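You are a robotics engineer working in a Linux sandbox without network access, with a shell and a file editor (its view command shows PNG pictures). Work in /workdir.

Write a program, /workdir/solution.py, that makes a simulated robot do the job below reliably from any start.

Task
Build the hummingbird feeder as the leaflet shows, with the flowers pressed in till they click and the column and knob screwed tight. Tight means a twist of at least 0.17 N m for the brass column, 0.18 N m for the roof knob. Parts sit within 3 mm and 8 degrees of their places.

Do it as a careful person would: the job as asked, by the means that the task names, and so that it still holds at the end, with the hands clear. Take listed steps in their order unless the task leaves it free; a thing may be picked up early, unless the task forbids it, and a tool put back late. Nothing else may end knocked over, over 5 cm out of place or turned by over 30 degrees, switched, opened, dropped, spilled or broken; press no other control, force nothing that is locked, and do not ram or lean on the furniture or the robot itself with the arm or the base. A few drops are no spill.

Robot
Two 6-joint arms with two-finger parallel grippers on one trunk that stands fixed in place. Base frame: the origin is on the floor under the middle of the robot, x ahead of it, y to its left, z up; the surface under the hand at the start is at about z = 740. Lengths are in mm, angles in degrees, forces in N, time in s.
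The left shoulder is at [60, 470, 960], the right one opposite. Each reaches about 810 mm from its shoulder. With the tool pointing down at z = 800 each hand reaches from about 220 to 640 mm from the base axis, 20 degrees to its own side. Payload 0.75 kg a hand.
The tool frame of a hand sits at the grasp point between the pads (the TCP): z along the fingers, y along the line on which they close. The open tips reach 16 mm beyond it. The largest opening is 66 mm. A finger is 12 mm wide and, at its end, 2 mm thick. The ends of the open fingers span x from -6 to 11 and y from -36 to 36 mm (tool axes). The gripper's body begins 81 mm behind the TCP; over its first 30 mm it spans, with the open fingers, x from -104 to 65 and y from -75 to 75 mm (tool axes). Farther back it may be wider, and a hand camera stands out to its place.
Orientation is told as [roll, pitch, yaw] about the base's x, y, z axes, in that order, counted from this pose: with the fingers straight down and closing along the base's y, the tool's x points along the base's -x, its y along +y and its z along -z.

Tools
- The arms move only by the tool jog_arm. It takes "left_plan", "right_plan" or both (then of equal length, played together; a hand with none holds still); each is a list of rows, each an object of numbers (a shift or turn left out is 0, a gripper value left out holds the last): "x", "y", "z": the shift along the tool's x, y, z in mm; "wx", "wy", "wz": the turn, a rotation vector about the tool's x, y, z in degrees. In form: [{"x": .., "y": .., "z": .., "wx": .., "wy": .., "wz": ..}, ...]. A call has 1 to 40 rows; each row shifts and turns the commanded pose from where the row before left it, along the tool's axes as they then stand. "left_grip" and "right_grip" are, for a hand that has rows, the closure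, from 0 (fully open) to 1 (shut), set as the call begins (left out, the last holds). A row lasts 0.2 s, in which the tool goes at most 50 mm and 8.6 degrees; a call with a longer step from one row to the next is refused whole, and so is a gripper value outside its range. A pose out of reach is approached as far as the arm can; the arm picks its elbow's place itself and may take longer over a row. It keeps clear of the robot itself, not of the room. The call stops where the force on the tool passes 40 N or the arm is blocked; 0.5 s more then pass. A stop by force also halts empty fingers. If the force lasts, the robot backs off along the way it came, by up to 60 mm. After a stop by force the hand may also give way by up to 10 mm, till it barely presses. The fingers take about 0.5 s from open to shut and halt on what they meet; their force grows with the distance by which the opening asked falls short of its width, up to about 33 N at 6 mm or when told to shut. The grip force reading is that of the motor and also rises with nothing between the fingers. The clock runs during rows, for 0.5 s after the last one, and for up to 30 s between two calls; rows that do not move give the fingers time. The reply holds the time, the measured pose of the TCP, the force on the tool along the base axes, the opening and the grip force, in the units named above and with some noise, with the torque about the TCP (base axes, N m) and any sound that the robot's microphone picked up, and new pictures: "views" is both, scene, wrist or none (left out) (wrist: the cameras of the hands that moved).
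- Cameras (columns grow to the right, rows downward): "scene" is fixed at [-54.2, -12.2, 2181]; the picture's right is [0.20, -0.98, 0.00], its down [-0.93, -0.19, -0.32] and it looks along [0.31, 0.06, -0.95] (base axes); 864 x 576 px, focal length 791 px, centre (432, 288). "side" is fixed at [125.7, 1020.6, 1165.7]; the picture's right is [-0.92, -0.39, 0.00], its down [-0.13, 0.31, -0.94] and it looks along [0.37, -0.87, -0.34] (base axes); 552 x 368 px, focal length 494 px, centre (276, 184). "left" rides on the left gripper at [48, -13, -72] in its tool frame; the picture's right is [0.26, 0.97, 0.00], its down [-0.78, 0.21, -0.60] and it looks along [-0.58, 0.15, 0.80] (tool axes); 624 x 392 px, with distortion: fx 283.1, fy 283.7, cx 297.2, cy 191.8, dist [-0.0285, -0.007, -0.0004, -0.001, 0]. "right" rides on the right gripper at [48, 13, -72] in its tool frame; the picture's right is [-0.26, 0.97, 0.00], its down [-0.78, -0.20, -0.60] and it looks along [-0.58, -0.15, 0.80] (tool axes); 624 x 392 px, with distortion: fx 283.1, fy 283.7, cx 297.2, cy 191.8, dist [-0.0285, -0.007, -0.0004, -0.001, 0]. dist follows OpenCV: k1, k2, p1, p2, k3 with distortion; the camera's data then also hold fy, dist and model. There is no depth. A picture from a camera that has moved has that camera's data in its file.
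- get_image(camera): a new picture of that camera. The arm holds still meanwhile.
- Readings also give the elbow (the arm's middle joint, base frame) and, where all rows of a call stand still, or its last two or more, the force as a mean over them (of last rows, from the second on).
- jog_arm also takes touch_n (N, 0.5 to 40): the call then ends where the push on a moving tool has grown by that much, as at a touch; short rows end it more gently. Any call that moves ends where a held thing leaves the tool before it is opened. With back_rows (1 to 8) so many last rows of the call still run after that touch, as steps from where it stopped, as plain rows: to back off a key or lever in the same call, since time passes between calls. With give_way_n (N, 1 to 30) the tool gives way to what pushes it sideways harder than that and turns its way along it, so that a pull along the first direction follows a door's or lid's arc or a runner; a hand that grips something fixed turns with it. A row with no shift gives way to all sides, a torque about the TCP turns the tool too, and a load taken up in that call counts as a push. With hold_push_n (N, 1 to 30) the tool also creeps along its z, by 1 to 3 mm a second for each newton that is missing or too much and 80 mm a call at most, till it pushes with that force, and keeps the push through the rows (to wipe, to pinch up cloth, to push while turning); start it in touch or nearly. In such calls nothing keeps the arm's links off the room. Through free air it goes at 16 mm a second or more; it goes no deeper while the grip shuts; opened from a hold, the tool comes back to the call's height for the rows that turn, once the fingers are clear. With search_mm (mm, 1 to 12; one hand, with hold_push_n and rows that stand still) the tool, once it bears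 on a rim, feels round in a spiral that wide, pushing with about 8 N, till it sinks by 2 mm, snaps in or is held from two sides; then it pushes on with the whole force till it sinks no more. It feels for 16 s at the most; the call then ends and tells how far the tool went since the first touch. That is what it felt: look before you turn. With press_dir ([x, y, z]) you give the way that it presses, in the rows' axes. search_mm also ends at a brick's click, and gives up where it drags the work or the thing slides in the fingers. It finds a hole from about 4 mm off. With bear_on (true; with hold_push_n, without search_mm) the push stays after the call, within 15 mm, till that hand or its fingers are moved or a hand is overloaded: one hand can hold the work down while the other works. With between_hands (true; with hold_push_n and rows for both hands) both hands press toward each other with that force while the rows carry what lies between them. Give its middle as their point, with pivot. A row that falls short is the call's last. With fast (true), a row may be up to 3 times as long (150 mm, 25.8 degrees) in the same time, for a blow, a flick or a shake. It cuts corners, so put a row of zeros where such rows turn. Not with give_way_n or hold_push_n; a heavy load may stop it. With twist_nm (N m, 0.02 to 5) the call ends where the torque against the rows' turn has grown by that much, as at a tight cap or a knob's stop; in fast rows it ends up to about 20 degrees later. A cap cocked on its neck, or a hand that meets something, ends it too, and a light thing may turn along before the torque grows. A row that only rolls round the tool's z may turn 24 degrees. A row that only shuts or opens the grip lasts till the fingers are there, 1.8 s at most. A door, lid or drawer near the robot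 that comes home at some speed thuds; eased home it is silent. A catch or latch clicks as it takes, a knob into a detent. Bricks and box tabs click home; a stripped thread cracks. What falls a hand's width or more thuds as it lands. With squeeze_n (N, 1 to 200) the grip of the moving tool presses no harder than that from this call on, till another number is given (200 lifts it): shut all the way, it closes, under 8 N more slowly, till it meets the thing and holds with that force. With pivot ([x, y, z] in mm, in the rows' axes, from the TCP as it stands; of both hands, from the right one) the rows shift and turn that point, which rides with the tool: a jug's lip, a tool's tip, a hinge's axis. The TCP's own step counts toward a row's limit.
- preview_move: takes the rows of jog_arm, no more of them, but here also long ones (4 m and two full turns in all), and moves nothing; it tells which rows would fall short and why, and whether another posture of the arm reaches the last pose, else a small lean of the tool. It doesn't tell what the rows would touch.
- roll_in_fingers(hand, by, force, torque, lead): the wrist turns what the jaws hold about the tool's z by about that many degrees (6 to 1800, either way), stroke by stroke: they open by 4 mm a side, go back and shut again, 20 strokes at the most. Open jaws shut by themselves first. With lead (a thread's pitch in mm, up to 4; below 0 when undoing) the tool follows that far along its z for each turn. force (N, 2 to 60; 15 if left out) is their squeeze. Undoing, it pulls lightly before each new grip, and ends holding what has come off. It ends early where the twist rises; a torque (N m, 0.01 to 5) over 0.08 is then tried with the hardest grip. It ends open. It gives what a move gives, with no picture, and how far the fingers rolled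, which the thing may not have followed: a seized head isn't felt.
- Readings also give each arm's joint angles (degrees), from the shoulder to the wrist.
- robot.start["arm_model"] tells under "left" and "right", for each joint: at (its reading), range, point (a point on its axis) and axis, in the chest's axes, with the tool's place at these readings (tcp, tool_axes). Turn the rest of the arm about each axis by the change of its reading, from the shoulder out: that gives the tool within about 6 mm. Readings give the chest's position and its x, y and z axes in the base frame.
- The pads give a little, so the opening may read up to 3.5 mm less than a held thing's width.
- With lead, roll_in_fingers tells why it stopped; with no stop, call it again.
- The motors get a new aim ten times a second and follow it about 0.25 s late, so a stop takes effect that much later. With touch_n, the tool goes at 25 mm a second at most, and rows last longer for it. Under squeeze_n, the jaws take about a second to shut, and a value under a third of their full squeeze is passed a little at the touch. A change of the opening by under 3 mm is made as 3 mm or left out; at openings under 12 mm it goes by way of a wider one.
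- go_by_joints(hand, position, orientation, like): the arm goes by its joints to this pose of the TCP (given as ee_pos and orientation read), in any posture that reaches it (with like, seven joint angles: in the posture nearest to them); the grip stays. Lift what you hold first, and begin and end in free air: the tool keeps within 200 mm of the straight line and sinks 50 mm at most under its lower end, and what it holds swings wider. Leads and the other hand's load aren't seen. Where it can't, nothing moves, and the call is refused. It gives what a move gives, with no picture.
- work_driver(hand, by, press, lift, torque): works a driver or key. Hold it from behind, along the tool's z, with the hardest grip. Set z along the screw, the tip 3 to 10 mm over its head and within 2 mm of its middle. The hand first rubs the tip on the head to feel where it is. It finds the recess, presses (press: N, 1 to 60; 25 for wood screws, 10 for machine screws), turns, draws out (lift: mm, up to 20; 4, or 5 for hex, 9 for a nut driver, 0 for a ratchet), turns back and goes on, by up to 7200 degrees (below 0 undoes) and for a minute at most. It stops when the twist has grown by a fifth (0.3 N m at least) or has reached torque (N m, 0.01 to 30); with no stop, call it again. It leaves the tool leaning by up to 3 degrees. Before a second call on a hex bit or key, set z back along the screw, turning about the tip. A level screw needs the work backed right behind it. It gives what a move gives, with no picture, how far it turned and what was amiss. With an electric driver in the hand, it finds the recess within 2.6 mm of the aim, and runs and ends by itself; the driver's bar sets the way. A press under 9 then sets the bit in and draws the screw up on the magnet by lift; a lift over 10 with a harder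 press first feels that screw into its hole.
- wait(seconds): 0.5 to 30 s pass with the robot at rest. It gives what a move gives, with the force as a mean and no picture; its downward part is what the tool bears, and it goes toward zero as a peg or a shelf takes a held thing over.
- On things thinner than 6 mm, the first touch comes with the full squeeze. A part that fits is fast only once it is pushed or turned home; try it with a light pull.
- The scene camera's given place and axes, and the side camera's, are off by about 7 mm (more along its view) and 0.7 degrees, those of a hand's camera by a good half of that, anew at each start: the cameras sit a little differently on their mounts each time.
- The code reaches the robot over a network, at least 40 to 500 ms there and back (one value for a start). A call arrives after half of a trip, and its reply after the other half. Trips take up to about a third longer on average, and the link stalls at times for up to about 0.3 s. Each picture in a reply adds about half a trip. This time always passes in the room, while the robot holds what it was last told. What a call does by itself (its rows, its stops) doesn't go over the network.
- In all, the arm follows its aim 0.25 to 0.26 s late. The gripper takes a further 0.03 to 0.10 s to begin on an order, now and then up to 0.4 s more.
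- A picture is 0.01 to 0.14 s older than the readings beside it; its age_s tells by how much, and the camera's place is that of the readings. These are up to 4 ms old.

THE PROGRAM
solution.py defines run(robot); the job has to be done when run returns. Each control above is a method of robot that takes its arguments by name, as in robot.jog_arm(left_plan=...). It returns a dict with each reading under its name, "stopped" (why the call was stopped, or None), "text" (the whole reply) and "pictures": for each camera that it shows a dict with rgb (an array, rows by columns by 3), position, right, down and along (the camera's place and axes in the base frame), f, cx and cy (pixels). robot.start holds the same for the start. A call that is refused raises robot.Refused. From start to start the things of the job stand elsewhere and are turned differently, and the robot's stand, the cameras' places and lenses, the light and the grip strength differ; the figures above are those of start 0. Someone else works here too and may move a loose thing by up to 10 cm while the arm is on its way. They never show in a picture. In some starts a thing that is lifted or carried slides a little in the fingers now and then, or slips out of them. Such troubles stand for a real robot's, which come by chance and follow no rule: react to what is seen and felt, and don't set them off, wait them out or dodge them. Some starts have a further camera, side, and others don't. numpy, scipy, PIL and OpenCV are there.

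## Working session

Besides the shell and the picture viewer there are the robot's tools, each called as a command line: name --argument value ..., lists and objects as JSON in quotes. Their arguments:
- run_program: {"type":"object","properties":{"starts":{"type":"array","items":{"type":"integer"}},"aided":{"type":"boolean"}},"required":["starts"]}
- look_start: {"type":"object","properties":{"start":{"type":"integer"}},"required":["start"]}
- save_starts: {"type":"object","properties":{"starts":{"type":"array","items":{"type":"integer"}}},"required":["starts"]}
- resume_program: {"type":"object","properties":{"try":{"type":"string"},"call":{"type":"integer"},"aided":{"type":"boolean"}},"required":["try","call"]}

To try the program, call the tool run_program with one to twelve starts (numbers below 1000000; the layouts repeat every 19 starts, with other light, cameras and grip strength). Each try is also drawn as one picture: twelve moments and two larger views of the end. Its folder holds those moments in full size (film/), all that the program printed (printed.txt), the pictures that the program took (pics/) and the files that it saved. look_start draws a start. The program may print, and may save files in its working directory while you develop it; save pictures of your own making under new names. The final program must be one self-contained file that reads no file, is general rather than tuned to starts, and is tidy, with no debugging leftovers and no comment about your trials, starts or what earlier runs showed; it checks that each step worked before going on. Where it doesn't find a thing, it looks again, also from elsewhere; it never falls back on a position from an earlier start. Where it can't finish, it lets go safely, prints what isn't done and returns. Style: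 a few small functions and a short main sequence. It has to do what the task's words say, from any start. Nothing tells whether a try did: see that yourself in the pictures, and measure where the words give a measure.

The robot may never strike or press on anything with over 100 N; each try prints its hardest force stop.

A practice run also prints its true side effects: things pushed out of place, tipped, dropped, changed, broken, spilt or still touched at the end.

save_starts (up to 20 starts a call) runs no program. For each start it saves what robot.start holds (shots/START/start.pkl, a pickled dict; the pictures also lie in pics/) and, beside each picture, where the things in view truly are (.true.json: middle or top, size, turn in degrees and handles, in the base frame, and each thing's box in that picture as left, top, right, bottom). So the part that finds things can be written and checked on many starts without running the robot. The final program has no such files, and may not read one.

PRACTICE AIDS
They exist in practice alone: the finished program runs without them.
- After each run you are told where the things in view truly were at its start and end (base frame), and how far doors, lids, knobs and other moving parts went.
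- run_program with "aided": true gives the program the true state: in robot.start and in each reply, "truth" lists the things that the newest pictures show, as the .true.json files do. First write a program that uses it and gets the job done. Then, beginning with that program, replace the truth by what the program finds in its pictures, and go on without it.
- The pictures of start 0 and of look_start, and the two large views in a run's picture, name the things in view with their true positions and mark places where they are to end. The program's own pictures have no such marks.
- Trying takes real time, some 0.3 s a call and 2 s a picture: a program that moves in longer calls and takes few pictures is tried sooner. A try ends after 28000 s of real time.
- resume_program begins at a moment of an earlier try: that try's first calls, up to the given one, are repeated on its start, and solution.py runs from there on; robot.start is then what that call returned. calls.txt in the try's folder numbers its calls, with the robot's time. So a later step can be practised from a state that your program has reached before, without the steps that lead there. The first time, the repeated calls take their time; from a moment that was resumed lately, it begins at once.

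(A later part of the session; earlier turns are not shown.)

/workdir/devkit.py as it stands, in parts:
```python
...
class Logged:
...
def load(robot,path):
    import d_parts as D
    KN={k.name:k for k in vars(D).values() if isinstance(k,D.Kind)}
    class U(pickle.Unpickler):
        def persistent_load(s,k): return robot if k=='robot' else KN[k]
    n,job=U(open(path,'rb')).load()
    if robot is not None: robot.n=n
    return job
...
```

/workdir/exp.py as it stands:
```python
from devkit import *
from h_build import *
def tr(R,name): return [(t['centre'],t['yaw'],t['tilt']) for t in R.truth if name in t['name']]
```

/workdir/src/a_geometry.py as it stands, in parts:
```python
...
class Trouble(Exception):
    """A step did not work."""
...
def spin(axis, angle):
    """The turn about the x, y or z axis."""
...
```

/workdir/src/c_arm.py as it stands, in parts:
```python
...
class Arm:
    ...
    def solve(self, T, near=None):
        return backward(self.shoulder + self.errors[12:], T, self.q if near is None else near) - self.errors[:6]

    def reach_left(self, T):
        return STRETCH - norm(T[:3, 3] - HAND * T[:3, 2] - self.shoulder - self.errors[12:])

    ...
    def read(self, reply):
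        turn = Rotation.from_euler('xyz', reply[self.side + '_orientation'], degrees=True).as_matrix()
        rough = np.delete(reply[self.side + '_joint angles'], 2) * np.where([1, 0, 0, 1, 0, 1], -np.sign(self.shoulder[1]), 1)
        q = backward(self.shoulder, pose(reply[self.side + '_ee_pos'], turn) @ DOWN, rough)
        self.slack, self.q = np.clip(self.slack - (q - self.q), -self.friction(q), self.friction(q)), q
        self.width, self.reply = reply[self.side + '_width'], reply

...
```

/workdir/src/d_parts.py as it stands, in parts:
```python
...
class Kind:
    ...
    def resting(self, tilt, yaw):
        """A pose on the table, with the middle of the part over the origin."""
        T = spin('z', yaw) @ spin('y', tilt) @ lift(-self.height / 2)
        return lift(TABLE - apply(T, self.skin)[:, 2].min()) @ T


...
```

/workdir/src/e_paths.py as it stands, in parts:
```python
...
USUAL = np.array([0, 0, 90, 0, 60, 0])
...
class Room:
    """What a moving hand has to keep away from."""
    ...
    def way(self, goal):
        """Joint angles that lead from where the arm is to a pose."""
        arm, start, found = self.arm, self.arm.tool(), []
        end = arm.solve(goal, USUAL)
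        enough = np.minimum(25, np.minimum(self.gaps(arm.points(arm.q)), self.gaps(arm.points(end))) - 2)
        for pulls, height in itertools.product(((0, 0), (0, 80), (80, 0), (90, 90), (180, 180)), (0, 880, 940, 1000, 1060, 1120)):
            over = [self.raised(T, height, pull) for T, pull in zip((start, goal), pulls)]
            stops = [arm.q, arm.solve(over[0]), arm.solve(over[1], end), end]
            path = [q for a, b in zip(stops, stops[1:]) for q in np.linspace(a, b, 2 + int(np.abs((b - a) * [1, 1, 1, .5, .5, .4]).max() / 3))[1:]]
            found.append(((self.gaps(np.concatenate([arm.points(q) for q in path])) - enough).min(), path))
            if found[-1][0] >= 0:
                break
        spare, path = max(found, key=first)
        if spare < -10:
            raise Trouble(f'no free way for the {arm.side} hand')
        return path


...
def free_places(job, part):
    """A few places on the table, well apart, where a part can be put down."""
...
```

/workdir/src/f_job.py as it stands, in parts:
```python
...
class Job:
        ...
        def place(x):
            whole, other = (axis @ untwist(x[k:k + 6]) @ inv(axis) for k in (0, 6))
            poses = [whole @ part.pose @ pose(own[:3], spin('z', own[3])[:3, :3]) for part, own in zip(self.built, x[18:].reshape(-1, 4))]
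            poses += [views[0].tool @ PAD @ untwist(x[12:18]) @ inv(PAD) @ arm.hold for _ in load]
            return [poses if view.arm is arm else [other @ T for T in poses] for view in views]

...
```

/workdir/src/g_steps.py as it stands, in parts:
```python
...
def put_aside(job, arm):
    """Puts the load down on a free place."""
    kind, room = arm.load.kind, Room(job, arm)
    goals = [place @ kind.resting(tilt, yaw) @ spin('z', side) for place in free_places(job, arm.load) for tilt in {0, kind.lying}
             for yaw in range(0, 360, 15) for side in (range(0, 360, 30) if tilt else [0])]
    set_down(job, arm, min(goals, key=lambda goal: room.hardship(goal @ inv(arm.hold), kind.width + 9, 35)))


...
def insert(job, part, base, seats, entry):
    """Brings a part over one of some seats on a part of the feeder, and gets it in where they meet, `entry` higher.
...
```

View /workdir/runs/034_start11/film.png

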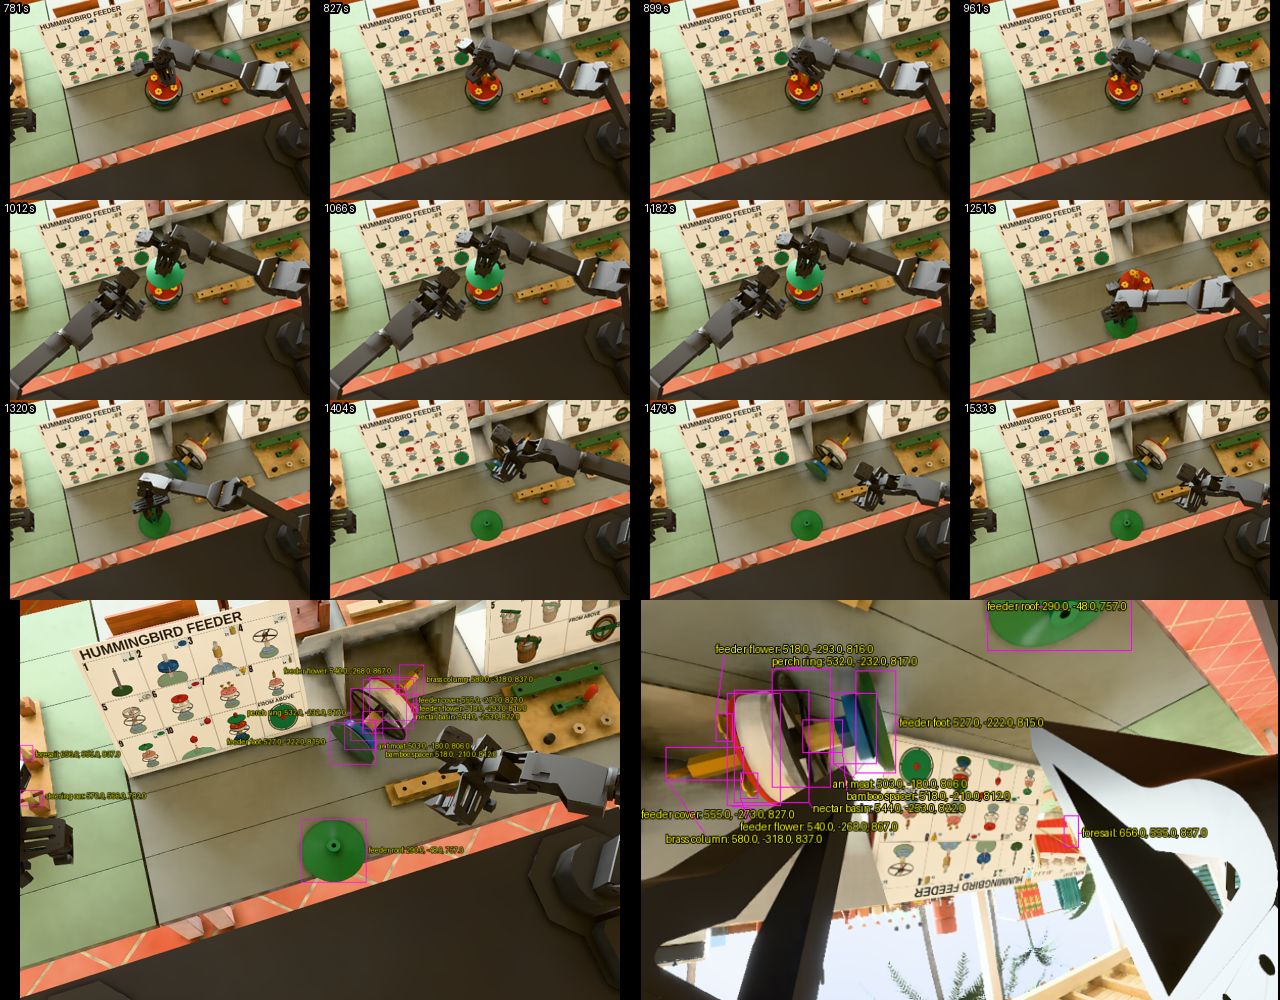

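```bash
cd /workdir; python3 - <<'E'
s=open('src/g_steps.py').read()
s=s.replace('''    """Puts the load down on a free place."""
    kind, room = arm.load.kind, Room(job, arm)
    goals = [place @ kind.resting(tilt, yaw) @ spin('z', side) for place in free_places(job, arm.load) for tilt in {0, kind.lying}
             for yaw in range(0, 360, 15) for side in (range(0, 360, 30) if tilt else [0])]
''','''    """Puts the load down on a free place, or back where it was."""
    kind, room = arm.load.kind, Room(job, arm)
    goals = [arm.load.pose] + [place @ kind.resting(tilt, yaw) @ spin('z', side) for place in free_places(job, arm.load)
                               for tilt in {0, kind.lying} for yaw in range(0, 360, 15) for side in (range(0, 360, 30) if tilt else [0])]
''')
open('src/g_steps.py','w').write(s)
s=open('src/e_paths.py').read()
s=s.replace("""        end = arm.solve(goal, USUAL)
""","""        if arm.reach_left(goal) < 0 or goal[2, 2] > -.2:
            raise Trouble(f'the {arm.side} hand does not reach that far')
        end = arm.solve(goal, USUAL)
""")
open('src/e_paths.py','w').write(s)
E
cat > solution.py <<'E'
import sys
sys.path.insert(0,'/workdir')
from exp import *
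def run(robot):
    R=Logged(robot)
    r=robot.get_image(camera='left');print([t for t in r['truth'] if 'flower' in t['name']][:2])
    for g in(.55,.6,.65,1):
        r=robot.jog_arm(left_plan=[{}],left_grip=g);print(r['left_width']);r=robot.get_image(camera='left');print([(t['centre'],t['tilt']) for t in r['truth'] if 'flower' in t['name']][:2])
E
```

```text
(no output)
```

resume_program --try "032_start7" --call 47 --aided true

```text
start 7: the program ran to its end; ended at 158 s after 9 calls; force stops 0; side effects: none; picture: runs/035_start7/film.png
truly, at the start (base frame, mm): feeder foot middle [445.0, 58.0, 824.0], turned -97.0 degrees; ant moat middle [323.0, 246.0, 757.0], turned 138.0 degrees; bamboo spacer middle [294.0, 4.0, 757.0], turned 87.0 degrees; perch ring middle [481.0, 375.0, 750.0], turned -93.0 degrees; nectar basin middle [481.0, 212.0, 754.0], turned -88.0 degrees; feeder cover middle [474.0, -97.0, 750.0], turned -84.0 degrees; feeder roof middle [488.0, -267.0, 757.0], turned -90.0 degrees; feeder flower middle [412.0, -373.0, 753.0], turned -111.0 degrees; feeder flower middle [341.0, 130.0, 753.0], turned -51.0 degrees; feeder flower middle [293.0, -332.0, 753.0], turned 60.0 degrees; feeder flower middle [331.0, 57.0, 753.0], turned -155.0 degrees; brass column middle [312.0, -232.0, 752.0], turned 163.0 degrees; roof knob middle [492.0, -375.0, 755.0], turned 178.0 degrees; shaft cap middle [385.0, -441.0, 758.0], turned -90.0 degrees; steel thumb nut middle [385.0, -511.0, 757.0], turned -90.0 degrees; little crank middle [450.0, -529.0, 781.0], turned -90.0 degrees
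truly, at the end (base frame, mm): feeder foot middle [445.0, 58.0, 824.0], turned -97.0 degrees; ant moat middle [323.0, 246.0, 757.0], turned 138.0 degrees; bamboo spacer middle [294.0, 4.0, 757.0], turned 87.0 degrees; perch ring middle [481.0, 375.0, 750.0], turned -93.0 degrees; nectar basin middle [481.0, 212.0, 754.0], turned -88.0 degrees; feeder cover middle [474.0, -97.0, 750.0], turned -84.0 degrees; feeder roof middle [488.0, -267.0, 757.0], turned -90.0 degrees; feeder flower middle [412.0, -373.0, 753.0], turned -111.0 degrees; feeder flower middle [282.0, 86.0, 753.0], turned -55.0 degrees; feeder flower middle [293.0, -332.0, 753.0], turned 60.0 degrees; feeder flower middle [331.0, 57.0, 753.0], turned -155.0 degrees; brass column middle [312.0, -232.0, 752.0], turned 163.0 degrees; roof knob middle [492.0, -375.0, 755.0], turned 178.0 degrees; shaft cap middle [385.0, -441.0, 758.0], turned -90.0 degrees; steel thumb nut middle [385.0, -511.0, 757.0], turned -90.0 degrees; little crank middle [450.0, -529.0, 781.0], turned -90.0 degrees
[{'name': 'feeder flower', 'centre': [412.0, -373.0, 753.0], 'size': [28.0, 28.0, 27.0], 'yaw': -111.0, 'tilt': 0, 'foot_top_z': [740.0, 767.0]}, {'name': 'feeder flower', 'centre': [282.0, 86.0, 753.0], 'size': [28.0, 28.0, 27.0], 'yaw': -55.0, 'tilt': 180, 'foot_top_z': [740.0, 767.0]}]
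30.0
[([412.0, -373.0, 753.0], 0), ([282.0, 86.0, 753.0], 180)]
26.1
[([412.0, -373.0, 753.0], 0), ([282.0, 86.0, 753.0], 180)]
23.0
[([412.0, -373.0, 753.0], 0), ([282.0, 86.0, 753.0], 180)]
0.0
[([412.0, -373.0, 753.0], 0), ([282.0, 86.0, 753.0], 180)]
```

```bash
cd /workdir; python3 - <<'E'
import glob,cv2,numpy as np
fs=[f for f in sorted(glob.glob('runs/035_start7/pics/*.png')) if 'left' in f][-6:]
print(fs)
ims=[cv2.imread(f)[60:330,130:500] for f in fs]
cv2.imwrite('v/a.png',np.vstack([np.hstack(ims[:3]),np.hstack(ims[3:])]))
E
```

```text
['runs/035_start7/pics/064_left.png', 'runs/035_start7/pics/066_left.png', 'runs/035_start7/pics/068_left.png', 'runs/035_start7/pics/070_left.png', 'runs/035_start7/pics/072_left.png']Traceback (most recent call last):
  File "<stdin>", line 5, in <module>
    return _nx.concatenate(arrs, 0, dtype=dtype, casting=casting)
           ~~~~~~~~~~~~~~~^^^^^^^^^^^^^^^^^^^^^^^^^^^^^^^^^^^^^^^
ValueError: all the input array dimensions except for the concatenation axis must match exactly, but along dimension 1, the array at index 0 has size 1110 and the array at index 1 has size 740
```

View /workdir/v/a.png

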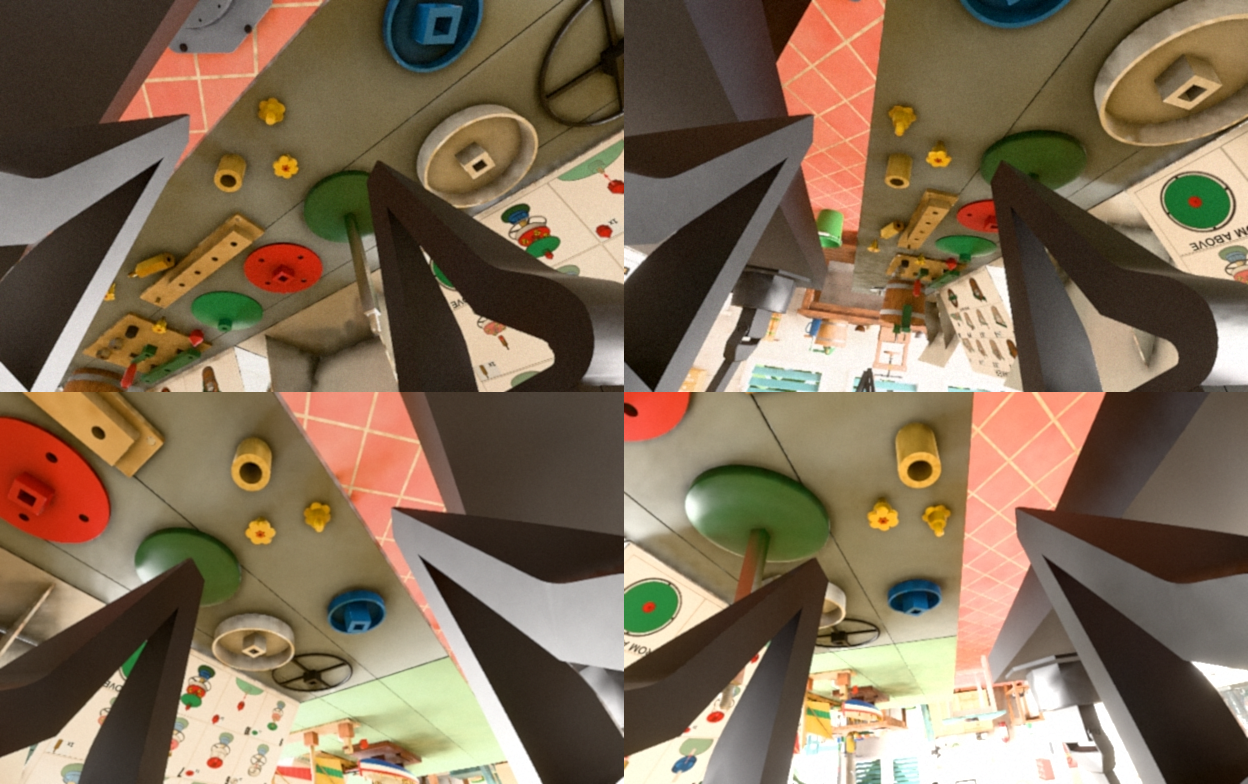

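```bash
cd /workdir; ls; wc -l src/*.py
```

```text
__pycache__
arm.py
core.py
devkit.py
dump.py
exp.py
geo.py
gfit.py
lib0.py
mont.py
old
pics
plot.py
runs
shots
solution.py
src
start0
sw.py
t1.py
t2.py
t3.py
t4.py
t5.py
v
  191 src/a_geometry.py
  261 src/b_vision.py
  168 src/c_arm.py
   61 src/d_parts.py
  163 src/d_search.py
  196 src/e_paths.py
  135 src/f_job.py
  163 src/g_steps.py
  105 src/h_build.py
 1443 total
```

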